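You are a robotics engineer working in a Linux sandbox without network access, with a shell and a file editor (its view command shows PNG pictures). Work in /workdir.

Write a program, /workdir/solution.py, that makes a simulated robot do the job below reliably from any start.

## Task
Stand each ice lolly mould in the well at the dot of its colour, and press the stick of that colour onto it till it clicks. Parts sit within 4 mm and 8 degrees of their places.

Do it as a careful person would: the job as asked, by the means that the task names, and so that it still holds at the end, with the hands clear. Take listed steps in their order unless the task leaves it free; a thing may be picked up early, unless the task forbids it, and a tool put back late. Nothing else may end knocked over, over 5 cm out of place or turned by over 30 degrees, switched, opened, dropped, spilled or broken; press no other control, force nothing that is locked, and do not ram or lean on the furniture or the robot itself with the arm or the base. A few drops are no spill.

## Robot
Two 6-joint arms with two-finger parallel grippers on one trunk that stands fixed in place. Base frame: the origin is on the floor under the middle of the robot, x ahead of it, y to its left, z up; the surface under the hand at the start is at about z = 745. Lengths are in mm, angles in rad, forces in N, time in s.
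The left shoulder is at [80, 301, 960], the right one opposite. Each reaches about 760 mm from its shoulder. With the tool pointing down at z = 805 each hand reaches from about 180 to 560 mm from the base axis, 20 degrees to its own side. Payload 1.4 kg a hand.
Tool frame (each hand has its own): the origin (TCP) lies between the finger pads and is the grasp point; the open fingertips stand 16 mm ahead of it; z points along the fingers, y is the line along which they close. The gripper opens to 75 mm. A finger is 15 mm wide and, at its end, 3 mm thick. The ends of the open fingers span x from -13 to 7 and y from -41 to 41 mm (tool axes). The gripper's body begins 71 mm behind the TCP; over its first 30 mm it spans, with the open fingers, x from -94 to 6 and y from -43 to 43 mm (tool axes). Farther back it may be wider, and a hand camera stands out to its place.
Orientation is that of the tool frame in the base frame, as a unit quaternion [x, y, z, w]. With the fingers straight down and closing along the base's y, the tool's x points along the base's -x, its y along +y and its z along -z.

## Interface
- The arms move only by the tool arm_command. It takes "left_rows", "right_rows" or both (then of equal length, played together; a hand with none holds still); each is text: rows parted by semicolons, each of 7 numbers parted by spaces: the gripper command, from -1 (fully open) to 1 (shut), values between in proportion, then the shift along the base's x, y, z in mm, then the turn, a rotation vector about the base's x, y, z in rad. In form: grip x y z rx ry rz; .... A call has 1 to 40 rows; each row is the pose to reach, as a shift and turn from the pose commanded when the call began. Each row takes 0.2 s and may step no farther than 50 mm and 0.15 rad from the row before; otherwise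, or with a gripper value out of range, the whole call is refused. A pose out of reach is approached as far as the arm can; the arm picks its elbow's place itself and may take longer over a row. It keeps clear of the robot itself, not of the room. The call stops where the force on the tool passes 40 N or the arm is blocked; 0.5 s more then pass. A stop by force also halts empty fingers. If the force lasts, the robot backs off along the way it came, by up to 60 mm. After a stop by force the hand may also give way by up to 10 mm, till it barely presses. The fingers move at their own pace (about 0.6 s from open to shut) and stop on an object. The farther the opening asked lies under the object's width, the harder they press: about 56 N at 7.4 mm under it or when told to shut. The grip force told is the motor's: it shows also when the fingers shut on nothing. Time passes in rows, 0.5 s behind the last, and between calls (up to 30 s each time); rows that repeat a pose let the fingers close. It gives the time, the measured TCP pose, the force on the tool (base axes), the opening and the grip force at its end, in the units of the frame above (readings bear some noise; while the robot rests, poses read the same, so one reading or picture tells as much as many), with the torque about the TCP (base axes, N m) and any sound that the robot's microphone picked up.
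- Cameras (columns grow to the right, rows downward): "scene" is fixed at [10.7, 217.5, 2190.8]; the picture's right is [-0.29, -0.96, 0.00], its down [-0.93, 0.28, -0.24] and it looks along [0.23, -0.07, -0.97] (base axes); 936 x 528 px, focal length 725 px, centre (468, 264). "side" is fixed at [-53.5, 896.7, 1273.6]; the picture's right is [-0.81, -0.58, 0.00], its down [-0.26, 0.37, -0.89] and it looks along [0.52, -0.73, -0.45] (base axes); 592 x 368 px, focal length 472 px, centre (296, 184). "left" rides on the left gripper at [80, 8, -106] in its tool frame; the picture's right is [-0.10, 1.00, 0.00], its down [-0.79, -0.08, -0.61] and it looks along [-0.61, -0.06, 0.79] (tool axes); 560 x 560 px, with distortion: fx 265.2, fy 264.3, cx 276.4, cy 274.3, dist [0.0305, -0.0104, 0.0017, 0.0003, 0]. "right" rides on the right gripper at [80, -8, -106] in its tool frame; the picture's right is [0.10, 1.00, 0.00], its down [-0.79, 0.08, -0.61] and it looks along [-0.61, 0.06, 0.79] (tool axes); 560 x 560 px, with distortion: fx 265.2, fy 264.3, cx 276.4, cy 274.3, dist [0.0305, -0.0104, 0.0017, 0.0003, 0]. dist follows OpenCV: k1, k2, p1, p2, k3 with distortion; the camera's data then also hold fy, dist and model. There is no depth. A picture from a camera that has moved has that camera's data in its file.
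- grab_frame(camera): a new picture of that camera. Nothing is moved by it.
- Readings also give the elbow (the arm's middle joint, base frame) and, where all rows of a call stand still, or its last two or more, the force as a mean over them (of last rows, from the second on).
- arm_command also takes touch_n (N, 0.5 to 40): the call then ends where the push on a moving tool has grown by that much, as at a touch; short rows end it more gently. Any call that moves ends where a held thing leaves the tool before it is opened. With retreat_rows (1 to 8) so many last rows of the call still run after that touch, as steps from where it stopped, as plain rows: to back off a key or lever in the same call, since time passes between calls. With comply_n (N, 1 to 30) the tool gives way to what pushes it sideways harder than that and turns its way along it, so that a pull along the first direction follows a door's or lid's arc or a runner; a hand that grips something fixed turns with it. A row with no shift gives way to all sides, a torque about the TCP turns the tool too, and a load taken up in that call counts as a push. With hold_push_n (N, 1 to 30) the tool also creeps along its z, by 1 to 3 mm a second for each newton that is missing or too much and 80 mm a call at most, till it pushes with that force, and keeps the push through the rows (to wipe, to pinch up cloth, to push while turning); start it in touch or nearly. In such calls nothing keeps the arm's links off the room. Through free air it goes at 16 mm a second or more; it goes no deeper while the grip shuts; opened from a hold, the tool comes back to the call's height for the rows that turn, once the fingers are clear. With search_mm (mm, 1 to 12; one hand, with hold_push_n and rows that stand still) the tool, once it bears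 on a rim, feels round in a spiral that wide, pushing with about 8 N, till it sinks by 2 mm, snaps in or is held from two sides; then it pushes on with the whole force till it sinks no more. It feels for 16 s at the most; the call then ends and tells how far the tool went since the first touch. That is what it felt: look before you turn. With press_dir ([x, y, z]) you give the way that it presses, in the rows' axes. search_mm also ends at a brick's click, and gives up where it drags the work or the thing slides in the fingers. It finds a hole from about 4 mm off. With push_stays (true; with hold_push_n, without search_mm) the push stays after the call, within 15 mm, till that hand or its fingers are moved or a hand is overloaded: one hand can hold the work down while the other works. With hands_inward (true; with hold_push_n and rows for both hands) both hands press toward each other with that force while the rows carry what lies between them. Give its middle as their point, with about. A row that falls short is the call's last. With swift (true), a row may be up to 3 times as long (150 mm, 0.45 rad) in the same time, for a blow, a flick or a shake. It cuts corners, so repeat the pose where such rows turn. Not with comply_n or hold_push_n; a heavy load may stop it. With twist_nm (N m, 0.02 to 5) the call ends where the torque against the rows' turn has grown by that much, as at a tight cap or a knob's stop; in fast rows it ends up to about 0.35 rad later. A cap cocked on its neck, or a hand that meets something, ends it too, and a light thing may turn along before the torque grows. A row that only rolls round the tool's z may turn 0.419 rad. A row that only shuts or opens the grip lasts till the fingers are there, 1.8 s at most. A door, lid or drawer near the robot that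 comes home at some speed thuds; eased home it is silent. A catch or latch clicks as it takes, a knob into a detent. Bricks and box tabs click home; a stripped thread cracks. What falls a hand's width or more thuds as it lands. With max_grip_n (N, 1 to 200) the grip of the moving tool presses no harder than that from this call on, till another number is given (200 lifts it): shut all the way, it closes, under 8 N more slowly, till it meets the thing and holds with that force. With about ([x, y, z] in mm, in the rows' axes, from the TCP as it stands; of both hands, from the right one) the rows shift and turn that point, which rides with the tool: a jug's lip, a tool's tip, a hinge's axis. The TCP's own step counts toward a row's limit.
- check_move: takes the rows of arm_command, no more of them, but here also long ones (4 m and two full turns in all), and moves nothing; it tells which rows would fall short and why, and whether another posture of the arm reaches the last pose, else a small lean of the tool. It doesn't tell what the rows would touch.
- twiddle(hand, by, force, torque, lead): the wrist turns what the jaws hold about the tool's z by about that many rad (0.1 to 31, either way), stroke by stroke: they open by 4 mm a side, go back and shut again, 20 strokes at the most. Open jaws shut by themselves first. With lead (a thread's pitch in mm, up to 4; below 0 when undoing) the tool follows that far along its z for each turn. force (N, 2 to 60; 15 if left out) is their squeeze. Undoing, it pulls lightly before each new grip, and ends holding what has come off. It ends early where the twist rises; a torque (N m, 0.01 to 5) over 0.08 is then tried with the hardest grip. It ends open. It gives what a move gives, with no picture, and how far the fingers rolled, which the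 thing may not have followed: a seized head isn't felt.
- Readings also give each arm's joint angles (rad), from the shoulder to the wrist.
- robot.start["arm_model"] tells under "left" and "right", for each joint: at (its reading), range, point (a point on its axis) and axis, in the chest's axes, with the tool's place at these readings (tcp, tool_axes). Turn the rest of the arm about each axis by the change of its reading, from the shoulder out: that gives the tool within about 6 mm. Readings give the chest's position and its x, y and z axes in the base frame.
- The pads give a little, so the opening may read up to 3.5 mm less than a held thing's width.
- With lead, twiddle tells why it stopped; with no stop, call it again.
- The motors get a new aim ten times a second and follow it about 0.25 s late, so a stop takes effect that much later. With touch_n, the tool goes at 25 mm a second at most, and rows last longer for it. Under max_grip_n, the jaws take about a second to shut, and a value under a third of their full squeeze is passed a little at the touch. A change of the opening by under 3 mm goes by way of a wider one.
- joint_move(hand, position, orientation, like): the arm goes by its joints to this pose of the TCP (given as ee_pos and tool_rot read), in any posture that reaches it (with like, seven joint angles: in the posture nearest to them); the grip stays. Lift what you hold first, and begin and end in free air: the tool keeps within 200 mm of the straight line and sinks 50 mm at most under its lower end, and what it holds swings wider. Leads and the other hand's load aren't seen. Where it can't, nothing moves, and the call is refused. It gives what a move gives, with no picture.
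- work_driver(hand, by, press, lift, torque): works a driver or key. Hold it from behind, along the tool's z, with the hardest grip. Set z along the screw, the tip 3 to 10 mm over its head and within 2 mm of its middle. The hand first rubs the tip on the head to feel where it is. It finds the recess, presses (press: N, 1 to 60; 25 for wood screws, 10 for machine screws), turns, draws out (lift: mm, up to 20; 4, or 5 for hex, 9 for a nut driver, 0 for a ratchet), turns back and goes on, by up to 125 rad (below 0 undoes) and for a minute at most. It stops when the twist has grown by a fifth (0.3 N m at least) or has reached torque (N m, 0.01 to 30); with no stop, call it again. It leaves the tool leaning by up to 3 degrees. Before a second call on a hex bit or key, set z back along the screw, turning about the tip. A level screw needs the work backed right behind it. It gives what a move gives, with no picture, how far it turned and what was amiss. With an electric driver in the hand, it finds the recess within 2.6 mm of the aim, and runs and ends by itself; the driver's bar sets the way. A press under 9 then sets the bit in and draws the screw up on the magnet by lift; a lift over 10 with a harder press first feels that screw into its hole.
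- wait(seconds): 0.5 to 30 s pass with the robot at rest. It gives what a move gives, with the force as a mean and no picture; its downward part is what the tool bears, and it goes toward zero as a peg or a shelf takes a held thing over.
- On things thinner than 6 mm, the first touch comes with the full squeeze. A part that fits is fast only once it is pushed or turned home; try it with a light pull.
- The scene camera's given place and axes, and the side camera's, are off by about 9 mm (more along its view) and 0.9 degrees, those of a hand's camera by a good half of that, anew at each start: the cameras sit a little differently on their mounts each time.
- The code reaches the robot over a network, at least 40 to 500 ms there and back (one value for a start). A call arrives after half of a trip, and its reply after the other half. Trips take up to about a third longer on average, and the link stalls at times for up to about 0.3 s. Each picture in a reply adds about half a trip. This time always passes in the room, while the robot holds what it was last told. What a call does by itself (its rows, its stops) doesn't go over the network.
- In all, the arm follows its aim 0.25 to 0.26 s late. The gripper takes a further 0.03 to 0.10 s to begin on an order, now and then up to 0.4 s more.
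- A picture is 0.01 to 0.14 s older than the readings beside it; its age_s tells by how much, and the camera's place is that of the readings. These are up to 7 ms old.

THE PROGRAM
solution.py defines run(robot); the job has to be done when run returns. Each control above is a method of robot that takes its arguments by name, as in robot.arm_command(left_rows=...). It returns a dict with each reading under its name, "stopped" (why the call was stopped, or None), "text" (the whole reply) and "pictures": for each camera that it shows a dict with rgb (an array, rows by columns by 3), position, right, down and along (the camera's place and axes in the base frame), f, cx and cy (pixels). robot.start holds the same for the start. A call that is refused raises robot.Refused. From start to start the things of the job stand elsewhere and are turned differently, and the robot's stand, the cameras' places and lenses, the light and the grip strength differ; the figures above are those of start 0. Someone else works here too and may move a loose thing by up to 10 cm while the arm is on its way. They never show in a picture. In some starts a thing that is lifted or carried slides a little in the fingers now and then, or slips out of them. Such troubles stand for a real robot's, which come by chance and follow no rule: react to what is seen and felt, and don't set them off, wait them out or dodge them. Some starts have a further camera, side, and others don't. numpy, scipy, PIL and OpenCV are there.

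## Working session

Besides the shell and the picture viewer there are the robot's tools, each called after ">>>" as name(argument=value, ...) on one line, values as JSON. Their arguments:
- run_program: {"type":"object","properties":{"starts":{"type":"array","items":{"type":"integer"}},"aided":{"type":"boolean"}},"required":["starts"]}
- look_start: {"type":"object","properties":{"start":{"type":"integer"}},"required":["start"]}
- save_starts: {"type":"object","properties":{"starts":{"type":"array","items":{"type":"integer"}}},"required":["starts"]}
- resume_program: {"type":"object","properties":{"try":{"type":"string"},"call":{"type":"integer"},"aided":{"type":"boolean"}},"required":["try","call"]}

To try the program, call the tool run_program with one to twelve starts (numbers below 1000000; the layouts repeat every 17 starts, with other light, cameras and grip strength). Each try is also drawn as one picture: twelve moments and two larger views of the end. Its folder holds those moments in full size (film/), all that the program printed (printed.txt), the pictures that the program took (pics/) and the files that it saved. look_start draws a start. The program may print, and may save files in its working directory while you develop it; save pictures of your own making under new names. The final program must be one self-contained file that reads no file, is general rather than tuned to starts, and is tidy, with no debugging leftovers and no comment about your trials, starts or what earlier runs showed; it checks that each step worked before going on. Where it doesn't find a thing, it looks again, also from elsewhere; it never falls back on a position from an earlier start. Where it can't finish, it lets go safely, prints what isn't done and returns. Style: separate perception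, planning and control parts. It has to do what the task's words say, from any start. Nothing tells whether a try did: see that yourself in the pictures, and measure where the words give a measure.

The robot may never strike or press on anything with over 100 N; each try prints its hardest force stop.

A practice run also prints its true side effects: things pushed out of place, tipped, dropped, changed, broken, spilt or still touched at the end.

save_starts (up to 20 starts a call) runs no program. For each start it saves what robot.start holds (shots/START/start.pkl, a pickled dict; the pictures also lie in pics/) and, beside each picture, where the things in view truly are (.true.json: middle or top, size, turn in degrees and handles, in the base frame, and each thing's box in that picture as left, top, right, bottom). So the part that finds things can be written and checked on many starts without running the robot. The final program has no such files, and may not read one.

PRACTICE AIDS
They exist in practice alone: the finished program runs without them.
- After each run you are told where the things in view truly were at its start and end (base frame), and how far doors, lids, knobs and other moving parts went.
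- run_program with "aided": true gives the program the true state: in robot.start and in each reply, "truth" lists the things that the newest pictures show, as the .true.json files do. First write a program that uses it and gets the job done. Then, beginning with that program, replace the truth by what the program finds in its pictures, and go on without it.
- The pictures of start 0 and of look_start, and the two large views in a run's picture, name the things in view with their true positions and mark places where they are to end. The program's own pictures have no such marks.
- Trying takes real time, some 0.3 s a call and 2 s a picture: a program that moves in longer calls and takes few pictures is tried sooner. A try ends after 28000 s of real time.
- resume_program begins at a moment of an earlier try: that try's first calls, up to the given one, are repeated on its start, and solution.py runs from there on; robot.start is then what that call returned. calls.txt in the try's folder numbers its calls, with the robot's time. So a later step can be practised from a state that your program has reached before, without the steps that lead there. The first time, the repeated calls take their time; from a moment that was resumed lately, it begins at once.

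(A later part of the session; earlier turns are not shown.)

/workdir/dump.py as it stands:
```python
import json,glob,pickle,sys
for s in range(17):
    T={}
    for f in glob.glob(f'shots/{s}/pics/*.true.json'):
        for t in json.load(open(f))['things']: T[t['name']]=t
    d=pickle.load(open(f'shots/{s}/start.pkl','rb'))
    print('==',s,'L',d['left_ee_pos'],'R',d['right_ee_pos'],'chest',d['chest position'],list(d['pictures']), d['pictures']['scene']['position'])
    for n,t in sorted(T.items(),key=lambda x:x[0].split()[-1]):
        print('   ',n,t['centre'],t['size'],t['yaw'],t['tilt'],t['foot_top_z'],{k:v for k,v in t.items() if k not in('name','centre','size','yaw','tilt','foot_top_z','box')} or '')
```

```bash
cd /workdir; cat src/e_world.py src/h_control.py
```

```text
# ======================================================================================
# Perception: finding the things and keeping track of them
# ======================================================================================

SHAPES = {"stand": STAND_SHAPE, "tray": TRAY_SHAPE, "rack": RACK_SHAPE, "leaflet": LEAFLET_SHAPE,
          "mould": MOULD_SHAPE, "stick": STICK_SHAPE}
RESTS = {"mould": resting_poses(MOULD_SHAPE, [(0, 0, 2), (87, 0, 1), (87, 90, 1)]),
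         "stick": resting_poses(STICK_SHAPE, [(0, 0, 12), (76, 0, 2), (91, 0, 3), (106, 0, 2), (120, 0, 2), (150, 0, 6), (73, 90, 2),
                                              (95, 90, 3), (112, 90, 2), (100, 45, 2), (100, 135, 2)])}
ROUGHNESS = {"stand": 1.0, "tray": 4.0, "rack": 3.0, "leaflet": 8.0, "mould": 1.0, "stick": 1.0}
FLAT = spread((40, 40, 0.3), (0.1, 0.1, 15))
ENTERED = {"mould": 18.0, "stick": 30.0}
WAYS_ROUND = (np.eye(4), turn(2, np.pi))
NUDGE = {"mould": spread((4, 4, 2), (3, 3, 10)), "stick": spread(4, 8)}


def sliding(local, mm, degrees, rocking=0.15):
    """Covariance of a part, at a pose in its tool's frame, that slides and turns between the pads but hardly rocks on them."""
    A = adjoint(inv(local) @ shift(-2, 0, 6))
    return A @ spread(mm * np.array([1, 0.5 * rocking, 1]), degrees * np.array([rocking, 1, rocking])) @ A.T


@lru_cache(None)
def probes(kind):
    """Points on a thing just inside its outline, and points on the table just outside it."""
    def around(corners):
        return np.vstack([points_along(a, b, 28) for a, b in zip(corners, np.roll(corners, -1, 0))])

    if kind in ("mould", "stick"):
        return SHAPES[kind].cloud[::25], np.zeros((0, 3))
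    if kind == "leaflet":
        half, slope = LEAFLET["x"] / 2, np.array([0, LEAFLET["y"], LEAFLET["height"]])
        return tuple(np.vstack([points_along(np.array([-x, y, 0]), np.array([x, y, 0]), 25)] +
                               [np.outer(np.linspace(0.03, 0.4, 7), slope) + (s * x, 0, 0) for s in (-1, 1)])
                     for x, y in ((half - 10, 10), (half + 14, -12)))
    d = {"stand": STAND, "tray": TRAY, "rack": RACK}[kind]
    return tuple(around(rounded(d["x"] + 2 * g, d["y"] + 2 * g, d["r"] + g, 8, steps=2)) for g in (-7, 11))


class World:
    """What the robot knows of itself and of the table."""

    def __init__(self):
        self.belief = Belief()
        self.tools = {h: Tool(self.belief, h) for h in HANDS}
        self.cameras = {h: Frame(self.belief, MOUNTS[h], spread((3, 3, 6), 0.3), self.tools[h]) for h in HANDS}
        self.fixtures = [Thing(self.belief, kind) for kind in ("stand", "tray", "rack", "leaflet")]
        self.stand, self.tray, self.rack, self.leaflet = self.fixtures
        self.moulds = {c: Thing(self.belief, "mould", c) for c in COLOURS}
        self.sticks = {c: Thing(self.belief, "stick", c) for c in COLOURS}
        self.parts = [*self.moulds.values(), *self.sticks.values()]
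        self.dots, self.surveyed = np.zeros((5, 5)), False
        self.random = np.random.default_rng(0)

    # ---- what stands where

    def bodies(self, *without, margin=0.0):
        return [(t.shape, t.pose, margin) for t in self.fixtures + self.parts if t.found and t not in without]

    def held(self, hand):
        return [p for p in self.parts if p.parent is self.tools[hand]]

    def in_hand(self, part):
        return part.parent in self.tools.values()

    def arm_bodies(self, hand, margin=0.0):
        tool = self.tools[hand]
        return gripper_bodies(hand, tool.pose, tool.gap, margin) + link_bodies(hand, tool.joints, margin)

    def twin(self, part):
        return (self.sticks if part.kind == "mould" else self.moulds)[part.colour]

    def twins(self, thing, margin):
        return [(t.shape, t.pose, margin) for t in self.parts if t.found and t.colour == thing.colour and t is not thing]

    def seat(self, part):
        """The frame on which a part belongs, and the part's place in that frame."""
        if part.kind == "stick":
            return self.twin(part), shift(z=MOULD["height"])
        order = max(itertools.permutations(range(5)), key=lambda wells: self.dots[range(5), wells].sum())
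        return self.stand, shift((order[COLOURS.index(part.colour)] - 2) * STAND["pitch"], 0, STAND["floor"])

    def off_seat(self, part):
        """How far a part is from its seat: sideways, upward, and by what angle, whichever way round it is."""
        frame, local = self.seat(part)
        relative = inv(frame.pose @ local) @ part.pose
        centre = carry(relative, part.shape.centre[None])[0] - part.shape.centre
        return np.hypot(*centre[:2]), centre[2], min(apart(way, relative)[1] for way in WAYS_ROUND)

    def entered(self, part):
        """Whether a part stands in its seat, if not yet all the way down."""
        sideways, upward, angle = self.off_seat(part)
        return part.found and self.seat(part)[0].found and sideways < 7 and -8 < upward < ENTERED[part.kind] and angle < 0.35

    def suppose_seated(self, part):
        """Lets a part that was let go in its seat have sunk all the way."""
        local = self.seat(part)[1]
        way = min(WAYS_ROUND, key=lambda w: apart(local @ w, part.local)[1])
        if part.kind == "mould" or part.clicked:
            part.reset(local @ way, spread((1, 1, 1), 2.5) if part.kind == "mould" else spread(0.5, 1), part.parent)
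        else:
            part.loosen(spread((0, 0, 5), 0))

    def review(self, part):
        """Notes whether a part that no hand holds is home; if so, it rides on its seat from now on."""
        sideways, upward, angle = self.off_seat(part)
        part.home = part.sure and sideways < 4 and abs(upward) < 4 and angle < rad(8) and (part.kind == "mould" or part.clicked)
        parent = self.seat(part)[0] if part.home else None
        if part.parent is not parent:
            part.attach(parent)
        return part.home

    def let_slide(self, part, mm, degrees):
        part.loosen(sliding(part.local, mm, degrees))

    # ---- pictures

    def view(self, camera, picture):
        view = View(camera, picture)
        if camera not in self.cameras:
            self.cameras[camera] = Frame(self.belief, view.pose, spread((9, 9, 16), 0.9))
        view.arms = {h: (t.reading, t.gap) for h, t in self.tools.items()}
        return self.aim(view)

    def aim(self, view):
        """Gives a view the camera pose and the arms that the belief now holds for its moment."""
        view.pose, view.robot = self.cameras[view.camera].pose, []
        for hand, (reading, gap) in view.arms.items():
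            tool = self.tools[hand]
            joints = tool.joints if np.abs(reading - tool.reading).max() < 0.02 else tool.reading + tool.errors[:6]
            joints = joints + reading - tool.reading
            T = forward(hand, joints)
            if hand == view.camera:
                view.pose = T @ self.cameras[hand].local
                view.robot += [(s, U, 1.5) for s, U, _ in gripper_bodies(hand, T, gap) if s is not CAMERA_SHAPES[hand]]
            else:
                view.robot += gripper_bodies(hand, T, gap, 2) + link_bodies(hand, joints)
        return view

    def fuse_fit(self, slopes, before, fit, floor):
        softer = np.linalg.inv(np.eye(6) + fit.information @ floor)
        self.belief.fuse(slopes, softer @ fit.information, softer @ (fit.pull + fit.information @ to_vector(inv(before) @ fit.pose)))

    def fit_fingers(self, view):
        """Learns from the open fingers how the camera sits on its hand."""
        tool, camera = self.tools[view.camera], self.cameras[view.camera]
        view.robot = [(PALM_SHAPE, tool.pose, 3)]
        fit = Fit([view], OPEN_FINGERS, tool.pose, tool.covariance_from(camera) + spread(0.5, 0.05), reaches=(18, 10, 5, 3))
        if fit.support > 0.7:
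            self.fuse_fit(tool.slopes_from(camera), tool.pose, fit, spread(0.2, 0.1))
        self.aim(view)
        return fit.support > 0.7

    def read_dots(self, view):
        """Adds up how much the dot at each well shows each colour."""
        places = carry(self.stand.pose, np.array([((k - 2) * STAND["pitch"], STAND["dot_y"], STAND["plate"] + 0.5) for k in range(5)]))
        clear = view.shows(places) & ~hidden(view, places, self.bodies(self.stand, margin=3))
        local = carry(inv(self.stand.pose), np.vstack([view.pose[:3, 3], places]))
        clear &= crossings(STAND_SHAPE, local[0], local[1:]).min(1) > 1
        pixels = view.project(places)[0][None]
        self.dots += [clear * view.scale(places[2]) * sample(view.feature(colour), pixels)[0] for colour in COLOURS]

    # ---- keeping track

    def samples(self, mean, covariance, count):
        vectors = self.random.multivariate_normal(mean, covariance, count, method="eigh")
        return vectors, pose(Rotation.from_rotvec(vectors[:, 3:]).as_matrix(), vectors[:, :3])

    def blur(self, view, thing, covariance):
        """By how many pixels a thing may typically be off in the view."""
        corners = thing.shape.corners[::max(1, len(thing.shape.corners) // 8)]
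        moved = carry(thing.pose @ self.samples(np.zeros(6), covariance, 50)[1], corners)
        return np.median(np.linalg.norm(view.project(moved)[0] - view.project(carry(thing.pose, corners))[0], axis=-1))

    def register(self, view):
        """Finds a camera whose pose is little known, from all the things that it should see at once."""
        camera = self.cameras[view.camera]
        things = [t for t in self.fixtures + self.parts if t.sure and self.exposed(view, t) > 0.15]
        if not things:
            return
        anchor = min(things, key=lambda t: np.trace(t.covariance_from(camera)[:3, :3]))
        mean, covariance = np.zeros(6), anchor.covariance_from(camera)
        if self.blur(view, anchor, covariance) < 5:
            return
        covariance, stiffness = 1.5 * covariance, np.linalg.inv(covariance + spread(1, 0.1))
        for count in (3000, 800, 800, 800):
            vectors, moves = self.samples(mean, covariance, count)
            moves = anchor.pose @ moves @ inv(anchor.pose)
            scores = sum(rate_poses(view, t.colour or t.shape.feature, *probes(t.kind), moves @ t.pose) for t in things)
            best = vectors[np.argsort(0.004 * (vectors @ stiffness * vectors).sum(1) - scores)[:30]]
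            mean, covariance = best.mean(0), 1.5 * np.cov(best.T)
        information = np.linalg.inv(covariance + spread(4, 1.5))
        self.belief.fuse(anchor.slopes_from(camera), information, information @ mean)
        self.aim(view)

    def fit_near(self, view, thing, covariance):
        """The best fit within what the covariance allows; a wide one is first searched by samples."""
        T, blur, bodies = thing.pose, self.blur(view, thing, covariance), self.bodies(thing, margin=1)
        starts = [T]
        if blur > 5:
            poses = T @ self.samples(np.zeros(6), covariance, 600)[1]
            scores = rate_poses(view, thing.colour or thing.shape.feature, *probes(thing.kind), poses)
            starts += best_apart(poses, scores, 5 if blur > 12 else 2, 3, 0.1)
        reaches = (14, 8, 4, 3) if blur > 5 else (7, 4, 3) if blur > 2 else (4, 3)
        fits = [Fit([view], thing.shape, start, covariance, thing.colour, bodies, self.twins(thing, 1), reaches, T) for start in starts]
        return max(fits, key=lambda fit: fit.support * min(fit.count, 60))

    def overlap(self, view, part, T):
        alike = self.twins(part, 0) + [(LEAFLET_SHAPE, self.leaflet.pose, 0)] * self.leaflet.found
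        return Overlap(view, part.shape, T, part.colour, self.bodies(part, margin=1), alike)

    def agrees(self, view, thing, fit, covariance):
        miss = to_vector(inv(thing.pose) @ fit.pose)
        if fit.count < 20 or fit.support < 0.45 or miss @ np.linalg.solve(covariance, miss) > 24:
            return False
        return not thing.colour or self.overlap(view, thing, fit.pose).filled > (0.65 if fit.support > 0.8 else 0.8)

    def exposed(self, view, thing):
        """The share of a thing that the view shows."""
        points = carry(thing.pose, thing.shape.cloud[::len(thing.shape.cloud) // 60])
        return np.mean(view.shows(points) & ~hidden(view, points, self.bodies(thing)))

    def track(self, view, thing):
        """Measures a thing in the newest view: True if it is there, False if it is gone, None if unclear."""
        camera, exposed = self.cameras[view.camera], self.exposed(view, thing)
        if exposed < 0.2:
            return None
        ray = np.append((thing.centre - camera.pose[:3, 3]) @ thing.pose[:3, :3], np.zeros(3))
        mm = ROUGHNESS[thing.kind] * (0.15 + 0.001 * np.linalg.norm(ray))
        floor = spread(mm, np.degrees(mm / thing.shape.radius)) + np.outer(ray, ray) * (0.5 / thing.shape.radius) ** 2
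        nudge = sliding(thing.local, 5, 12, 0.3) if self.in_hand(thing) else NUDGE.get(thing.kind, spread((4, 4, 0), (0, 0, 3)))
        for extra in (0 * nudge, nudge):
            covariance = thing.covariance_from(camera) + floor + extra
            fit = self.fit_near(view, thing, covariance)
            if self.agrees(view, thing, fit, covariance) and (not extra.any() or fit.support > 0.6):
                thing.loosen(extra)
                self.fuse_fit(thing.slopes_from(camera), thing.pose, fit, floor)
                self.aim(view)
                return True
        if thing.colour:
            overlap = self.overlap(view, thing, thing.pose)
            return False if overlap.hole > 80 and overlap.filled < 0.7 else None
        plain = exposed > 0.6 and view.pose[2, 3] > TABLE_Z + 120 and thing is not self.leaflet
        return False if plain and fit.support < 0.35 else None

    def observe(self, view, focus=()):
        """Measures what the newest view shows from near enough, the things in focus last."""
        self.register(view)
        eye = view.pose[:3, 3]
        near = [t for t in self.fixtures + self.parts if view.camera not in HANDS or np.linalg.norm(t.centre - eye) < 380 + 2 * t.shape.radius]
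        seen = {}
        for thing in [t for t in near if t not in focus] + list(focus):
            if thing.found:
                seen[thing] = self.track(view, thing)
                if seen[thing] is False:
                    thing.sure = False
        if seen.get(self.stand):
            self.read_dots(view)
        return seen

    # ---- finding anew

    def find_fixture(self, view, thing):
        """Searches the whole table for a fixture in a view from above."""
        yaws = rad(np.arange(-120, -59, 6) if thing is self.leaflet else np.arange(0, 180, 7.5))
        places = np.stack(np.meshgrid(np.arange(280, 790, 11), np.arange(-560, 760, 11), [TABLE_Z]), -1).reshape(-1, 3)
        for other in self.fixtures:
            if other.found and other.sure and other is not thing:
                places = places[other.shape.distance(carry(inv(other.pose), places + 6 * UP)) > 30]
        poses = (pose(p=places)[:, None] @ turn(2, yaws)).reshape(-1, 4, 4)
        scores = rate_poses(view, thing.shape.feature, *probes(thing.kind), poses)
        starts = best_apart(poses, scores, 4, 25, 0.3)
        if thing is not self.leaflet:
            starts = [T @ turn(2, k * np.pi / 2) for T in starts for k in (range(4) if T is starts[0] else (0, 2))]
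        fits = [Fit([view], thing.shape, T, FLAT, None, self.bodies(thing), reaches=(10, 6, 3)) for T in starts]
        scores = rate_poses(view, thing.shape.feature, *probes(thing.kind), np.array([fit.pose for fit in fits]))
        score, best = max(zip(scores, fits), key=lambda pair: pair[0] + pair[1].support * min(1, pair[1].count / 60))
        if best.support > 0.35 and score > 0.3:
            thing.reset(best.pose, FLAT)
            thing.found = thing.sure = True
            self.track(view, thing)
        return thing.sure

    def rate(self, views, part, T):
        """How well a part at a pose explains its colour in the views, from 0 to 1."""
        overlaps = [(self.overlap(v, part, T), min(v.scale(T[:3, 3]), 1.5)) for v in views]
        hit = sum(o.hit * w for o, w in overlaps)
        return hit / (hit + sum((1.5 * o.miss + o.stray) * w for o, w in overlaps) + 60)

    def rated_fit(self, views, part, start):
        """A part's pose fitted from a rough start, with a rating that is above 1 for a good fit."""
        covariance = spread((8, 8, 2), (1, 1, 15)) if part.kind == "mould" and start[2, 2] > 0.99 else spread(8, 15)
        if self.in_hand(part):
            covariance = sliding(inv(part.parent.pose) @ start, 8, 15) + spread(1, 0.5)
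        fit = Fit(views, part.shape, start, covariance, part.colour, self.bodies(part, margin=1), self.twins(part, 1))
        sunk = TABLE_Z - carry(fit.pose, part.shape.corners)[:, 2].min()
        return self.rate(views, part, fit.pose) + 0.3 * fit.support - 0.03 * max(0, sunk - 3) if fit.count else 0, fit

    def guesses(self, views, part, places):
        """Poses that a part may have at the given places, each with its rating, the best first."""
        rated = []
        for place in places:
            near = sorted((v for v in views if v.shows(place[None])[0]), key=lambda v: -self.coloured_pixels(v, part.colour, place))[:4]
            bodies, starts = self.bodies(part, margin=1), []
            for view in near[:2]:
                unknown = view.masked | (footprint(view, [b for b in bodies if b[0].radius < 70]) > 0)
                coloured = view.feature(part.colour)
                weights = np.where(unknown, coloured - 0.1, 1.7 * coloured - 0.7).astype(np.float32)
                starts += match_outlines(view, part.shape, RESTS[part.kind], view.project(place)[0], weights, 5 if part.kind == "stick" else 3)
            frame, local = self.seat(part)
            if frame.found and np.linalg.norm((frame.pose @ local)[:2, 3] - place[:2]) < 90:
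                starts += [frame.pose @ local @ shift(z=z) for z in (0, 14)]
            here = sorted((self.rated_fit(near, part, start) for start in starts), key=lambda r: -r[0])
            if here and 0.5 < here[0][0] < 1.15:
                flips = (np.eye(4), turn(0, np.pi)) if part.kind == "stick" else (np.eye(4),)
                here += [self.rated_fit(near, part, here[0][1].pose @ flip @ turn(2, rad(roll))) for flip in flips for roll in (0, 45, 90, 135)]
            rated += here
        return sorted(rated, key=lambda r: -r[0])

    @staticmethod
    def coloured_pixels(view, colour, place):
        steps = np.linspace(-50, 50, 25) * view.scale(place)
        pixels = view.project(place)[0] + np.stack(np.meshgrid(steps, steps), -1)
        return (sample(view.feature(colour), pixels) * ((pixels >= 0) & (pixels < view.size)).all(-1)).sum() * view.scale(place)

    def coloured_places(self, views, colour, known):
        """Places on the table that show a colour which the known bodies don't explain."""
        places = []
        for view in views:
            excluded = cv2.dilate(footprint(view, known), np.ones((7, 7), np.uint8)) | view.masked
            if self.stand.found:
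                dots = [circle(STAND["dot_r"] + 5, (k - 2) * STAND["pitch"], STAND["dot_y"], STAND["plate"]) for k in range(5)]
                paint(excluded, [view.project(carry(self.stand.pose, d))[0] for d in dots if view.shows(carry(self.stand.pose, d)).any()])
            for pixel in patches(view, colour, excluded)[:4]:
                if all(np.linalg.norm(view.project(p)[0] - pixel) > 55 * view.scale(p) for p in places):
                    places.append(view.at_height(pixel, TABLE_Z + 30))
        return places[:5]

    def find_parts(self, views, parts):
        """Finds anew the mould, the stick or both of one colour."""
        for part in parts:
            part.found = False
            part.attach(None)
        known = [(t.shape, t.pose, 0) for t in (self.leaflet, self.twin(parts[0])) if t.found]
        places = self.coloured_places(views, parts[0].colour, known)
        options = [[g for g in self.guesses(views, p, places) if g[0] > 0.55] + [(0, None)] for p in parts]

        def worth(choice):
            centres = [carry(f.pose, p.shape.centre[None])[0] for p, (_, f) in zip(parts, choice) if f]
            return sum(rating for rating, _ in choice) - 9 * (len(centres) == 2 and np.linalg.norm(centres[0] - centres[1]) < 28)

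        for part, (rating, fit) in zip(parts, max(itertools.product(*options), key=worth)):
            if fit:
                part.reset(fit.pose, 3 * fit.covariance + spread(2, 2))
            part.found, part.sure, part.rating = fit is not None, rating > 1.03, rating

    def find_held(self, views, part, holds):
        """Finds anew how a part sits in its hand, starting from the best of some tool poses in the part's frame."""
        tool = part.parent
        poses = tool.pose @ inv(holds)
        scores = sum(rate_poses(view, part.colour, *probes(part.kind), poses) for view in views)
        rated = [self.rated_fit(views, part, T) for T in [part.pose] + best_apart(poses, scores, 12, 6, 0.3)]
        rating, fit = max(rated, key=lambda r: r[0] + 0.04 * (r is rated[0]))
        part.sure, part.rating = rating > 0.98, rating
        if rating > 0.7:
            local = inv(tool.pose) @ fit.pose
            part.reset(local, 3 * fit.covariance + sliding(local, 2, 5), tool)
        return part.sure
# ======================================================================================
# Control: moving arms whose joints are soft and stick
# ======================================================================================


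class Arms:
    """Plays paths of true joint angles, leading each joint by what its friction holds it back."""

    FRICTION = np.array([4.0, 11.0, 7.5, 6.5, 6.5, 6.0]) / 1000
    SCATTER = np.array([1.8, 3.0, 3.0, 2.5, 2.5, 2.5]) / 1000
    BACKLASH = np.array([2.7, 0.8, 0.0, 0.0, 0.0, 0.8]) / 1000
    STIFFNESS = np.array([80.0, 80.0, 80.0, 10.0, 10.0, 10.0]) * 1000

    def __init__(self, robot, world):
        self.robot, self.world = robot, world
        self.command = {h: self.read_joints(robot.start, h) for h in HANDS}
        self.side = {h: np.zeros(6) for h in HANDS}
        self.opening = {h: OPEN for h in HANDS}
        self.sounds, self.adrift = [], set()
        self.take_in(robot.start)

    @staticmethod
    def read_joints(reply, hand):
        return inverse(hand, pose(Rotation.from_quat(reply[f"{hand}_tool_rot"]).as_matrix(), reply[f"{hand}_ee_pos"]))[0]

    def take_in(self, reply):
        self.reply = reply
        self.sounds += [reply["heard"]] if reply.get("heard") else []
        for hand, tool in self.world.tools.items():
            reading = self.read_joints(reply, hand)
            lag = (self.command[hand] - reading) / self.FRICTION
            self.side[hand] = np.where(np.abs(lag) > 0.3, np.sign(lag), self.side[hand])
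            tool.read(reading - self.BACKLASH * self.side[hand], reply[f"{hand}_finger_gap"])

    def force(self, hand):
        return np.array(self.reply[f"{hand}_ft_force"])

    def look(self, camera):
        return self.world.view(camera, self.robot.grab_frame(camera=camera)["pictures"][camera])

    def play(self, hand, commands, **options):
        """Sends commanded joint angles as rows, in as many calls as it takes; False if it was stopped."""
        grip, before = 1 - 2 * self.opening[hand] / OPEN, np.vstack([self.command[hand], commands[:-1]])
        mm, angle = apart(forward(hand, before), forward(hand, commands))
        commands = np.vstack([np.linspace(a, b, n + 2)[1:] for a, b, n in zip(before, commands, np.maximum(mm / 44, angle / 0.13).astype(int))])
        while len(commands):
            start, poses = forward(hand, self.command[hand]), forward(hand, commands[:40])
            turns = Rotation.from_matrix(poses[:, :3, :3] @ start[:3, :3].T).as_rotvec()
            count = max(1, np.argmax(np.append(np.linalg.norm(turns, axis=1) > 2.0, True)))
            rows = np.c_[np.full(count, grip), poses[:count, :3, 3] - start[:3, 3], turns[:count]]
            reply = self.robot.arm_command(**{f"{hand}_rows": ";".join(" ".join(f"{v:.5f}" for v in row) for row in rows)}, **options)
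            short = "out of reach" in reply["text"]
            self.command[hand] = self.read_joints(reply, hand) if reply["stopped"] or short else commands[count - 1]
            self.take_in(reply)
            if short:
                self.adrift.add(hand)
            if reply["stopped"] or short:
                return False
            commands = commands[count:]
        return True

    def anchor(self, hand):
        """After a move that fell short, makes sure of the pose that the rows count from. Needs free air."""
        if hand in self.adrift:
            self.adrift.remove(hand)
            T = forward(hand, self.command[hand])
            self.take_in(self.robot.joint_move(hand=hand, position=T[:3, 3].tolist(), orientation=Rotation.from_matrix(T[:3, :3]).as_quat().tolist(),
                                               like=self.reply[f"{hand}_joint angles"]))

    def follow(self, hand, path, speed, **options):
        """Goes along true joint angles, from the present ones on, at about that many mm a second."""
        tool = self.world.tools[hand]
        path = np.vstack([tool.joints, path])
        fine = np.vstack([np.linspace(a, b, 8, endpoint=False) for a, b in zip(path, path[1:])] + [path[-1]])
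        poses = forward(hand, fine)
        mm, angle = apart(poses[:-1], poses[1:])
        clock = np.cumsum(np.append(0, np.maximum(mm / min(0.2 * speed, 34), angle / min(0.001 * speed, 0.095)) + 1e-6))
        ticks = np.cumsum([0] + [1] * int(np.ceil(clock[-1])) + [0.4])
        steps = np.stack([np.interp(ticks / ticks[-1] * clock[-1], clock, joint) for joint in fine.T], 1)
        moving = np.ptp(steps, axis=0) > 0.002
        lead = np.sign(np.diff(steps, axis=0)) * (self.FRICTION + self.BACKLASH)
        commands = np.where(moving, steps[1:] + lead, tool.joints) - tool.offsets
        return self.play(hand, np.vstack([commands, commands[-1]]), **options)

    def glide(self, hand, poses, speed, **options):
        """Goes in straight lines through true tool poses."""
        return self.follow(hand, inverse(hand, lines_through(self.world.tools[hand].pose, poses, 6))[0], speed, **options)

    def settle(self, hand, T, tolerance, point=np.eye(4), height_weight=1.0, tries=5):
        """Nudges the tool till a frame that rides on it is where the true tool pose T would put it.

        A joint that starts to move lands a little off, so only those move that are worth it.
        """
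        tool = self.world.tools[hand]
        subsets = np.array(list(itertools.product((0, 1), repeat=6)))
        for attempt in range(tries + 1):
            here = tool.pose @ point
            weights = np.diag([1, 1, height_weight, 35, 35, 35]) @ adjoint(pose(here[:3, :3]))
            error = weights @ to_vector(inv(here) @ T @ point)
            if np.linalg.norm(error) < tolerance or attempt == tries:
                break
            J = (weights @ adjoint(inv(point)) @ tool_jacobian(hand, tool.joints)) * subsets[:, None]
            turns = np.linalg.solve(J.transpose(0, 2, 1) @ J + 30 * np.eye(6), (error @ J)[..., None])
            expected = ((error - (J @ turns)[..., 0]) ** 2).sum(1) + ((J * self.SCATTER) ** 2).sum((1, 2))
            turn_by = np.clip(turns[expected[1:].argmin() + 1, :, 0], -0.04, 0.04)
            way = np.sign(turn_by)
            lead = way * (self.FRICTION + self.BACKLASH) * np.where(way == self.side[hand], 1, 0.85)
            lead = np.where(way * (self.command[hand] - tool.reading) > np.abs(lead), self.command[hand] - tool.reading, lead)
            if not self.play(hand, np.linspace(self.command[hand], tool.reading + turn_by + lead, 4)[1:]):
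                break
        return np.linalg.norm(error)

    def push(self, hand, T, force, rows=5):
        """Commands the true tool pose T, and beyond it by as much as the joints give under that force."""
        joints = inverse(hand, T)[0]
        give = tool_jacobian(hand, joints)[:3].T @ (T[:3, :3].T @ force) / self.STIFFNESS
        return self.play(hand, np.linspace(self.command[hand], joints - self.world.tools[hand].offsets + give, rows + 1)[1:])

    def relax(self, hand):
        """Takes the push off whatever the tool touches."""
        return self.play(hand, np.linspace(self.command[hand], self.world.tools[hand].reading, 5)[1:])

    def set_opening(self, hand, opening):
        self.opening[hand] = opening
        return self.play(hand, np.array([self.command[hand]]))
```

```bash
cd /workdir; cat src/f_grasps.py; cat dev/w_job.py dev/tracer.py tr.sh; python3 dump.py | head -40
```

```text
# ======================================================================================
# Planning: clearances and grasps
# ======================================================================================

# A pair of faces to pinch: closing axis, width, two corners of the range of the pinch point, cost.
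Hold = namedtuple("Hold", "axis width first last cost")
HOLDS = {"mould": (Hold(0, 27.0, (0, -3, 52), (0, 3, 64), 0.0), Hold(1, 41.0, (0, 0, 52), (0, 0, 64), 0.4),
                   Hold(0, 23.0, (0, 0, 8), (0, 0, 40), 1.0), Hold(1, 37.0, (0, 0, 8), (0, 0, 40), 1.2)),
         "stick": (Hold(0, 10.6, (0, -3, 17), (0, 3, 31), 0.0), Hold(1, 24.0, (0, 0, 14), (0, 0, 32), 1.0),
                   Hold(1, 42.9, (-2, 0, 1), (2, 0, 2), 0.8), Hold(0, 29.1, (0, -8, 1), (0, 8, 2), 1.0),
                   Hold(0, 3.6, (0, -2, -50), (0, 2, -14), 0.3), Hold(1, 11.9, (0, 0, -48), (0, 0, -14), 0.6),
                   Hold(2, 8.75, (-6, 18, -1.6), (6, 19.5, -1.6), 1.5))}
SEATING_HOLDS = 2
PASSING_HOLDS = {"mould": (2, 3), "stick": (4, 5)}
CLOSING_AXES = np.array([turn(2, np.pi / 2), np.eye(4), turn(0, np.pi / 2)])
STANDOFF = 55.0
HALF_TURN = turn(2, np.pi)
IMPOSSIBLE = 100.0

# A grasp's genes: hold, mirrored, flipped, pinch point (3 shares), swing round the closing axis, how far the
# pinch point lies ahead of the TCP, two angles by which the fingers are off the faces, and the spare opening.
GENE_LOW = np.array([0, 0, 0, 0, 0, 0, -7.0, 0, -0.7, -0.7, 7])
GENE_HIGH = np.array([9, 1, 1, 1, 1, 1, 14.0, 12.5, 0.7, 0.7, 32])
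GENE_STEP = np.array([0, 0, 0, 0.25, 0.25, 0.18, 0.14, 2.0, 0.1, 0.12, 3.0])
GRASP = np.dtype([("pose", float, (4, 4)), ("held", float, (4, 4)), ("width", float), ("opening", float), ("cost", float),
                  ("hold", int), ("genes", float, len(GENE_STEP))])


def clearance(bodies, obstacles, enough=25.0, hopeless=-6.0):
    """For bodies with arrays of poses, the least gap to the obstacles, up to enough; a wider overlap counts as deeper."""
    count = max(len(T) for _, T, _ in [*bodies, *obstacles] if T.ndim == 3)
    least = np.full(count, enough)
    for shape, T, margin in sorted(bodies, key=lambda body: body[0].radius):
        for other, U, other_margin in obstacles:
            relative = np.broadcast_to(inv(U) @ T, (count, 4, 4))
            rough = other.distance(carry(relative, shape.centre[None])[:, 0]) - shape.radius - margin - other_margin
            near = np.flatnonzero((rough < least) & (least > hopeless))
            for some in np.array_split(near, len(near) // 200 + 1) if len(near) else ():
                gaps = other.distance(carry(relative[some].astype(np.float32), shape.cloud))
                least[some] = np.minimum(least[some], gaps.min(1) - 0.1 * (gaps < -0.5).sum(1) - margin - other_margin)
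    return least


def table_clearance(bodies):
    """For bodies with arrays of poses, the least gap to the table and to the wall behind it."""
    gaps = []
    for shape, T, margin in bodies:
        corners = carry(T, shape.corners)
        gaps.append(np.minimum(corners[..., 2].min(-1) - TABLE_Z, WALL_X - corners[..., 0].max(-1)) - margin)
    return np.min(gaps, 0)


def shortfall(value, wanted, cost):
    """A cost that grows from 0 at the wanted value to the given cost at 0."""
    return cost * np.maximum(1 - value / wanted, 0) ** 2


def barrier(value, least, slope=1.0):
    """A cost that rules out values under the least, and still tells how far under they are."""
    return np.where(value < least, IMPOSSIBLE + slope * (least - value), 0)


def make_grasps(kind, genes):
    """The tool's pose in the part's frame as the fingers shut, and once they have drawn the part square."""
    genes = np.clip(genes, GENE_LOW, GENE_HIGH)
    hold = genes[:, 0].astype(int)
    axis, width, first, last, cost = (np.array(column)[hold] for column in zip(*HOLDS[kind]))
    mirrored, flipped, shares, (swing, ahead, lean, twist, spare) = genes[:, 1], genes[:, 2], genes[:, 3:6], genes[:, 6:].T
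    square = (turn(2, np.pi * mirrored) @ pose(p=first + shares * (last - first)) @ CLOSING_AXES[axis]
              @ turn(1, swing) @ pose(POINT_DOWN) @ turn(2, np.pi * flipped))
    back = pose(p=np.outer(ahead, -UP) + (2, 0, 0))
    grasps = np.zeros(len(genes), GRASP)
    grasps["pose"], grasps["held"] = square @ turn(0, lean) @ turn(2, twist) @ back, square @ back
    grasps["width"], grasps["opening"], grasps["hold"], grasps["genes"] = width, np.minimum(width + spare, OPEN), hold, genes
    grasps["cost"] = cost + 0.6 * (ahead / 12) ** 4 + 0.3 * ((shares - 0.5) ** 2).sum(1) + 9 * (lean ** 2 + twist ** 2) + 0.01 * spare
    return grasps


def own_cost(kind, grasps):
    """The fingers have to pass by the part itself, and pinch nothing but the faces meant."""
    part = [(SHAPES[kind], np.eye(4), 0)]
    pinching = clearance(gripper_bodies("left", grasps["held"], grasps["width"] + 8), part, 4.0)
    passing = np.min([clearance(gripper_bodies("left", grasps["pose"] @ shift(z=-back), grasps["opening"]), part, 8.0) for back in (0, 10, 24)], 0)
    return barrier(pinching, 1.4) + shortfall(pinching, 3, 3) + barrier(passing, 1.8) + shortfall(np.maximum(passing, 0), 8, 5)


@lru_cache(None)
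def grasps_of(kind, askew=False):
    """Grasps all round a part, square to its faces or askew."""
    random, count = np.random.default_rng(3), 24000 if askew else 5000
    genes = random.uniform(GENE_LOW, GENE_HIGH, (count, len(GENE_STEP)))
    genes[:, :3] = random.integers(0, (len(HOLDS[kind]), 2, 2), (count, 3))
    genes[:, 6], genes[:, 7] = random.uniform(0, 2 * np.pi, count), random.uniform(4, 12, count)
    genes[:, 8:10] *= 0.85 * askew
    genes[:, 10] = random.uniform(9, 21, count) + 12 * np.abs(genes[:, 8:10]).sum(1)
    grasps = make_grasps(kind, genes)
    grasps["cost"] += own_cost(kind, grasps)
    return grasps[grasps["cost"] < IMPOSSIBLE]


def grasp_as_held(part, width):
    """The grasp that a hand really has on a part."""
    grasp = np.zeros(1, GRASP)
    grasp["pose"] = grasp["held"] = inv(part.local)
    grasp["width"], grasp["opening"] = width, width + 12
    pinch = carry(grasp["held"], np.array([[-2.0, 0, 7]]))[0, 0]
    grasp["hold"] = np.argmin([np.linalg.norm(pinch - np.clip(pinch, h.first, h.last)) + abs(width - h.width)
                               + 40 * (1 - abs(grasp["held"][0, h.axis, 1])) for h in HOLDS[part.kind]])
    return grasp[0]


def holds_at(part, gap, angle=np.pi):
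    """The tool poses, in a held part's frame, that fit the fingers' gap and lie within an angle of the supposed one."""
    grasps, supposed = grasps_of(part.kind), inv(part.local)
    mm, turned = apart(supposed, grasps["held"])
    return np.concatenate([supposed[None], grasps["held"][(np.abs(grasps["width"] - gap - 1) < 4) & (turned <= angle) & (mm < 30 * angle)]])


def varied(grasps, count, angle=0.45):
    """The cheapest grasps that differ from each other."""
    grasps, chosen = grasps[np.argsort(grasps["cost"], kind="stable")], []
    left = np.ones(len(grasps), bool)
    while left.any() and len(chosen) < count:
        chosen.append(left.argmax())
        best = grasps["pose"][chosen[-1]]
        cosine = ((grasps["pose"][:, :3, :3] * best[:3, :3]).sum((1, 2)) - 1) / 2
        left &= (cosine < np.cos(angle)) | (np.linalg.norm(grasps["pose"][:, :3, 3] - best[:3, 3], axis=1) > 16)
    return grasps[chosen]


def climb(random, genes, cost_of, step, rounds, brood=14):
    """Improves each row of genes by random changes that grow smaller; gives the genes and their costs."""
    genes, costs, rows = genes.copy(), cost_of(genes), np.arange(len(genes))
    for size in np.geomspace(1, 0.3, rounds):
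        shape = (len(genes), brood, genes.shape[1])
        tried = genes[:, None] + size * step * random.normal(size=shape) * (random.random(shape) < 0.55)
        tried_costs = cost_of(tried.reshape(-1, shape[2])).reshape(shape[:2])
        best = tried_costs.argmin(1)
        better = tried_costs[rows, best] < costs
        genes[better], costs[better] = tried[rows, best][better], tried_costs[rows, best][better]
    return genes, costs
import sys
sys.path.insert(0,'/workdir/dev')
import tracer
def run(robot):
    tracer.drive(globals(),robot)
"""dev tracing: checkpoints, overlays, truth"""
import sys,pickle,time,os,glob,io
import numpy as np,cv2
from logged import Logged
np.set_printoptions(precision=1,suppress=True,linewidth=200)
class Tracer:
    def __init__(s,G,robot,n0=0):
        s.G=G;s.robot=Logged(robot);s.robot.n=n0;s.f=open('trace.txt','w');s.t0=time.time();s.k=0;s.truth={};s.sk=None
    def log(s,*a):
        r=s.sk.arms.reply if s.sk else {}
        print(f"[{s.robot.n} t{r.get('time_s',0):.0f} r{time.time()-s.t0:.0f}]",*a,file=s.f,flush=True)
    def shared(s):
        G=s.G;d={('shape',k):v for k,v in G['SHAPES'].items()};d['robot']=s.robot
        for k,v in G.items():
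            for kk,x in ([(None,v)] if not isinstance(v,dict) or k.startswith('__') else v.items()):
                for k3,y in ([(None,x)] if not isinstance(x,dict) else x.items()):
                    if isinstance(y,G['Shape']): d[('shp',k,kk,k3)]=y
        d.update({('cls',k):v for k,v in G.items() if isinstance(v,type) and getattr(v,'__module__','')==G['__name__']})
        return d
    def save(s,obj,tag=''):
        s.pickle(obj,f'ck{s.robot.n}.pkl')
        s.log('checkpoint',tag)
    def load(s,path):
        d=s.shared()
        class U(pickle.Unpickler):
            def persistent_load(p,k): return d[k]
        return U(open(path,'rb')).load()
    def overlay(s,view,w,seen,focus):
        G=s.G;im=(255*(view.rgb/255.)**.8).astype(np.uint8);z=1.5;im=cv2.resize(im,None,fx=z,fy=z,interpolation=cv2.INTER_CUBIC)
        for t in w.fixtures+w.parts:
            if not t.found: continue
            col={True:(255,255,255),False:(255,0,255),None:(0,255,255)}[seen.get(t)]
            for p in G['Edges'](view,t.shape,t.pose,t.colour,w.bodies(t)).pixels:
                if np.abs(p).max()<5000: cv2.circle(im,tuple(((p+.5)*z*8-4).astype(int)),6,col,-1,cv2.LINE_AA,3)
        cv2.putText(im,f'{s.robot.n} {view.camera} '+' '.join(f'{t}:{seen.get(t)}' for t in focus),(5,20),0,.6,(0,255,0),2)
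        os.makedirs('ov',exist_ok=True);cv2.imwrite(f'ov/{s.robot.n:04d}.jpg',im[...,::-1],[1,88])
    def dump(s,w,view,focus):
        os.makedirs('st',exist_ok=True);v=object.__new__(type(view));v.__dict__={k:x for k,x in view.__dict__.items() if k not in('smooth','hsv','wood','masked')};v.maps={}
        s.pickle((w,v,focus),f'st/{s.robot.n}.pkl')
    def pickle(s,obj,path):
        ids={id(v):k for k,v in s.shared().items()}
        class P(pickle.Pickler):
            def persistent_id(p,o): return ids.get(id(o))
        with open(path,'wb') as f: P(f).dump(obj)
    def install(s):
        G=s.G;W=G['World'];A=G['Arms'];S=G['Skills']
        ob=W.observe
        def observe(w,view,focus=()):
            s.dump(w,view,focus)
            before={t:(t.pose,t.local) for t in focus};cam=w.cameras[view.camera].pose
            seen=ob(w,view,focus);cam2=w.cameras[view.camera].pose;out=[]
            for t in focus:
                mm,a=G['apart'](G['inv'](cam)@before[t][0],G['inv'](cam2)@t.pose);out.append(f'{t}:{seen.get(t)} {mm:.1f}mm {np.degrees(a):.1f}d')
            if len(focus)==2 and focus[1].parent in w.tools.values():
                T={t['name'].replace(' lolly',''):t for t in s.robot.truth.values()};a,b=T.get(str(focus[0]).replace('stand','white stand')),T.get(str(focus[1]))
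                c=lambda t:G['carry'](t.pose,np.array([[0,0,{'stick':-9.,'mould':36,'stand':18}[t.kind]]]))[0]
                if a and b: out.append('relerr %s'%(c(focus[1])-c(focus[0])-np.subtract(b['centre'],a['centre'])))
            s.log('  look',view.camera,'; '.join(out),'| lost:',[str(t) for t,v in seen.items() if v is False]);s.overlay(view,w,seen,focus);return seen
        W.observe=observe
        ti=A.take_in
        def take_in(a,r):
            ti(a,r)
            if r.get('stopped') or r.get('heard'): s.log('  !!',r.get('stopped'),r.get('heard'))
        A.take_in=take_in
        se=A.settle
        def settle(a,h,T,tol,*x,**k):
            e0=G['apart'](a.world.tools[h].pose,T)[0];n=s.robot.n;e=se(a,h,T,tol,*x,**k);s.log(f'  settle {e0:.1f}->{e:.1f} in {s.robot.n-n}');return e
        A.settle=settle
    def true(s,cam='scene'):
        r=s.robot.grab_frame(camera=cam)
        for t in r.get('truth') or []: s.truth[t['name']]=t
        return s.truth

def drive(G,robot,prepare=None):
    """runs the job with tracing; /workdir/dev/resume (path of a checkpoint, one per line, popped) resumes"""
    import traceback,json
    ck=None
    if robot.start.get('time_s',1)>0:
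        L=open('/workdir/dev/resume').read().split();open('/workdir/dev/resume','w').write(' '.join(L[1:]))
        run,n=L[0].split(':');ck=(glob.glob(f'/workdir/runs/{run}*')[0]+f'/ck{n}.pkl',int(n))
    tr=Tracer(G,robot,ck[1] if ck else 0);tr.install();J=G['Job'];S=G['Skills'];P=G['Planner']
    job=tr.load(ck[0]) if ck else J(tr.robot);tr.sk=job.skills;w=job.world
    if ck: tr.log('resumed',ck)
    elif prepare: prepare(job,tr)
    def true(part):
        for t in tr.robot.truth.values():
            if part.colour and part.colour in t['name'] and part.kind in t['name']: return f"true {t['centre']} tilt {t['tilt']}"
        return ''
    def d(g):
        q=g['genes'];return 'h%d ah%.0f mis%.0f/%.0f sp%.0f c%.1f'%(g['hold'],q[7],np.degrees(q[8]),np.degrees(q[9]),g['opening']-g['width'],g['cost'])
    def wrap(C,name,before=None,after=None):
        f=getattr(C,name)
        def g(o,*a,**k):
            if before: tr.log(before(*a,**k))
            r=f(o,*a,**k)
            if after: tr.log(after(r,*a,**k))
            return r
        setattr(C,name,g)
    def cen(p): return G['carry'](p.pose,np.array([[0,0,-9. if p.kind=='stick' else 36]]))[0].round(0)
    def tilt(T): return np.degrees(np.arccos(np.clip(T[2,2],-1,1)))
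    wrap(S,'pick',lambda p,pl:f'PICK {p} {pl.hand} {d(pl.grasp)} total {pl.cost:.1f} least {pl.least} tooltilt {180-tilt(p.pose@pl.grasp["pose"]):.0f} at {cen(p)} tilt {tilt(p.pose):.0f} {true(p)}')
    wrap(P,'adjust',None,lambda g,p,pl:'  adjusted '+(d(g) if g is not None else 'None'))
    wrap(S,'take',None,lambda r,p,h,g:f'  took gap {w.tools[h].gap} of {g["width"]} F {job.skills.arms.force(h)}')
    wrap(S,'hand_over',lambda p,h,m:f'HANDOVER {p} from {h} {d(m.grasp)} cost {m.cost:.1f}')
    wrap(S,'lay',lambda p,h,m:f'LAY {p} at {m.place[:3,3]}')
    wrap(S,'seat',lambda p,h,way:f'SEAT {p} {h} tooltilt {np.degrees(np.arccos(-np.linalg.inv(p.local)[2,2])):.0f}')
    wrap(P,'vantage',None,lambda r,*a:'  vantage '+(str(r[0])+str((G['forward'](*r)@G['MOUNTS'][r[0]])[:3,3]) if r else 'None'))
    wrap(S,'check',None,lambda r,p,h:f'  HOME {p} {np.array(w.off_seat(p))*(1,1,57)} {true(p)}')
    wrap(S,'search',lambda p:f'SEARCH {p}',lambda r,p:f'  found {p} {p.rating:.2f} at {cen(p)} tilt {tilt(p.pose):.0f} {true(p)}')
    wrap(S,'examine',lambda p,h:f'EXAMINE {p}',lambda r,p,h:f'  examined {p.rating:.2f}')
    wrap(G['World'],'find_held',None,lambda r,v,p,h:f'  find_held {p.rating:.2f}')
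    wrap(S,'survey',None,lambda r:'SURVEY '+' '.join(f'{p.colour[0]}{p.kind[0]}{getattr(p,"rating",0):.2f}' for p in w.parts)+str([str(f) for f in w.fixtures if not f.sure]))
    wrap(G['Arms'],'push',None,lambda r,h,T,f,**k:f'   push {-f[2]:.0f} F {job.skills.arms.force(h)} off {np.array(w.off_seat(w.held(h)[0]))*(1,1,57) if w.held(h) else 0}')
    gl=S.glide
    def glide(o,h,*p,**k):
        gl(o,h,*p,**k)
        for q in w.held(h):
            if w.off_seat(q)[0]<8: tr.log(f'   glide F {job.skills.arms.force(h)} off {np.array(w.off_seat(q))*(1,1,57)}')
    S.glide=glide
    st=J.step
    def step(j):
        tr.pickle(j,f'ck{tr.robot.n}.pkl');r=j.skills.arms.reply
        tr.log('-- step')
        if os.path.exists('/workdir/dev/stop') or os.path.exists('stop'): return False
        try: return st(j)
        except G['Trouble'] as e: tr.log('TROUBLE',e);raise
        except robot.Refused as e: tr.log('REFUSED',e);raise
    J.step=step
    try: job.run()
    except Exception: tr.log(traceback.format_exc());raise
    tr.log('END cpu',time.process_time(),[str(p) for p in w.parts if not p.home])

def layout(robot):
    T={t['name']:t for t in robot.start['truth']};best=[]
    for k in range(17):
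        S=pickle.load(open(f'/workdir/dev/state{k}.pkl','rb'))
        best.append(sum(np.linalg.norm(S[n.replace(' lolly','')][:2,3]-t['centre'][:2]) for n,t in T.items() if 'lolly m' in n or 'lolly sti' in n))
    return int(np.argmin(best))
def only(job,tr):
    cs=eval(open('/workdir/dev/only').read()).get(layout(tr.robot),'roygb')
    for p in job.world.parts:
        if p.colour[0] not in cs: job.tries[p]=job.PATIENCE
#!/bin/bash
# tr.sh RUN [from-call] : condensed trace
for d in /workdir/runs/$1*; do echo "== $d"; awk -v n=${2:-0} '{c=substr($1,2)+0; if(c>=n || $1 !~ /^\[/) print}' $d/trace.txt | grep -v -e '-- step' | grep -E "${3:-.}" | sed 's/| lost: \[\]//' | cut -c1-${4:-190}; done
== 0 L [276.8, 317.6, 1007.1] R [309.2, -376.0, 963.7] chest [-0.2, 0.1, 960.0] ['scene', 'right', 'left', 'side'] [  10.7  217.5 2190.8]
    red lolly mould [561.0, 514.0, 785.0] [27.0, 41.0, 72.0] -86.0 0 [749.0, 821.0] 
    orange lolly mould [354.0, 552.0, 781.0] [27.0, 41.0, 72.0] -132.0 0 [745.0, 817.0] 
    yellow lolly mould [561.0, 456.0, 785.0] [27.0, 41.0, 72.0] -88.0 0 [749.0, 821.0] 
    green lolly mould [379.0, 318.0, 781.0] [27.0, 41.0, 72.0] -61.0 0 [745.0, 817.0] 
    blue lolly mould [337.0, 403.0, 781.0] [27.0, 41.0, 72.0] 46.0 0 [745.0, 817.0] 
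    white lolly stand [525.0, 227.0, 763.0] [248.0, 84.0, 36.0] -82.0 0 [745.0, 781.0] 
    red lolly stick [436.0, 26.0, 766.0] [29.0, 43.0, 91.0] -74.0 106 [739.0, 792.0] 
    orange lolly stick [568.0, -48.0, 802.0] [29.0, 43.0, 91.0] -90.0 0 [757.0, 848.0] 
    yellow lolly stick [429.0, -72.0, 773.0] [29.0, 43.0, 91.0] 84.0 109 [735.0, 812.0] 
    green lolly stick [336.0, -22.0, 762.0] [29.0, 43.0, 91.0] 79.0 106 [735.0, 789.0] 
    blue lolly stick [568.0, 2.0, 802.0] [29.0, 43.0, 91.0] -90.0 0 [757.0, 848.0] 
    teal tray [511.0, 485.0, 751.0] [190.0, 220.0, 12.0] -90.0 0 [745.0, 757.0] 
== 1 L [300.0, 300.1, 1028.3] R [308.9, -374.9, 964.0] chest [0.1, 0.1, 960.0] ['scene', 'right', 'left', 'side'] [ 173.1  229.  1902.1]
    red lolly mould [537.0, 520.0, 785.0] [27.0, 41.0, 72.0] 178.0 0 [749.0, 821.0] 
    orange lolly mould [432.0, 657.0, 781.0] [27.0, 41.0, 72.0] 13.0 0 [745.0, 817.0] 
    yellow lolly mould [577.0, 429.0, 785.0] [27.0, 41.0, 72.0] 79.0 0 [749.0, 821.0] 
    green lolly mould [435.0, 431.0, 785.0] [27.0, 41.0, 72.0] -136.0 0 [749.0, 821.0] 
    blue lolly mould [364.0, 524.0, 781.0] [27.0, 41.0, 72.0] -33.0 0 [745.0, 817.0] 
    white lolly stand [513.0, 223.0, 763.0] [248.0, 84.0, 36.0] -50.0 0 [745.0, 781.0] 
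    red lolly stick [420.0, -50.0, 764.0] [29.0, 43.0, 91.0] 1.0 93 [747.0, 781.0] 
    orange lolly stick [588.0, -83.0, 766.0] [29.0, 43.0, 91.0] -61.0 106 [739.0, 792.0] 
    yellow lolly stick [587.0, -149.0, 762.0] [29.0, 43.0, 91.0] 176.0 106 [735.0, 789.0] 
    green lolly stick [420.0, 36.0, 766.0] [29.0, 43.0, 91.0] 124.0 106 [739.0, 792.0] 
    blue lolly stick [561.0, 0.0, 802.0] [29.0, 43.0, 91.0] -90.0 0 [757.0, 848.0] 
    teal tray [516.0, 468.0, 751.0] [190.0, 220.0, 12.0] -89.0 0 [745.0, 757.0] 
    grey tray [511.0, -25.0, 775.0] [190.0, 220.0, 60.0] -90.0 0 [745.0, 805.0] 
== 2 L [276.8, 439.8, 993.5] R [300.5, -146.0, 987.8] chest [-0.2, 0.2, 960.1] ['scene', 'right', 'left', 'side'] [   3.6   90.1 2242.7]
    red lolly mould [551.0, 282.0, 785.0] [27.0, 41.0, 72.0] 80.0 0 [749.0, 821.0] 
    orange lolly mould [529.0, 422.0, 781.0] [27.0, 41.0, 72.0] 79.0 0 [745.0, 817.0] 
    yellow lolly mould [561.0, 206.0, 785.0] [27.0, 41.0, 72.0] -88.0 0 [749.0, 821.0] 
    green lolly mould [344.0, 154.0, 781.0] [27.0, 41.0, 72.0] -27.0 0 [745.0, 817.0] 
    blue lolly mould [492.0, 291.0, 785.0] [27.0, 41.0, 72.0] 93.0 0 [749.0, 821.0] 
    white lolly stand [500.0, -12.0, 763.0] [248.0, 84.0, 36.0] -115.0 0 [745.0, 781.0] 
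    red lolly stick [326.0, -312.0, 757.0] [29.0, 43.0, 91.0] 180.0 76 [732.0, 782.0] 
    orange lolly stick [610.0, -542.0, 762.0] [29.0, 43.0, 91.0] 96.0 106 [735.0, 789.0] 
    yellow lolly stick [505.0, -345.0, 771.0] [29.0, 43.0, 91.0] -138.0 94 [746.0, 796.0] 
    green lolly stick [363.0, -292.0, 762.0] [29.0, 43.0, 91.0] 104.0 103 [738.0, 786.0] 
    blue lolly stick [561.0, -250.0, 802.0] [29.0, 43.0, 91.0] -90.0 0 [757.0, 848.0] 
    grey tray [511.0, -275.0, 775.0] [190.0, 220.0, 60.0] -90.0 0 [745.0, 805.0] Traceback (most recent call last):
  File "/workdir/dump.py", line 9, in <module>
    print('   ',n,t['centre'],t['size'],t['yaw'],t['tilt'],t['foot_top_z'],{k:v for k,v in t.items() if k not in('name','centre','size','yaw','tilt','foot_top_z','box')} or '')
    ~~~~~^^^^^^^^^^^^^^^^^^^^^^^^^^^^^^^^^^^^^^^^^^^^^^^^^^^^^^^^^^^^^^^^^^^^^^^^^^^^^^^^^^^^^^^^^^^^^^^^^^^^^^^^^^^^^^^^^^^^^^^^^^^^^^^^^^^^^^^^^^^^^^^^^^^^^^^^^^^^^^^^^^^^^^^
BrokenPipeError: [Errno 32] Broken pipe
```

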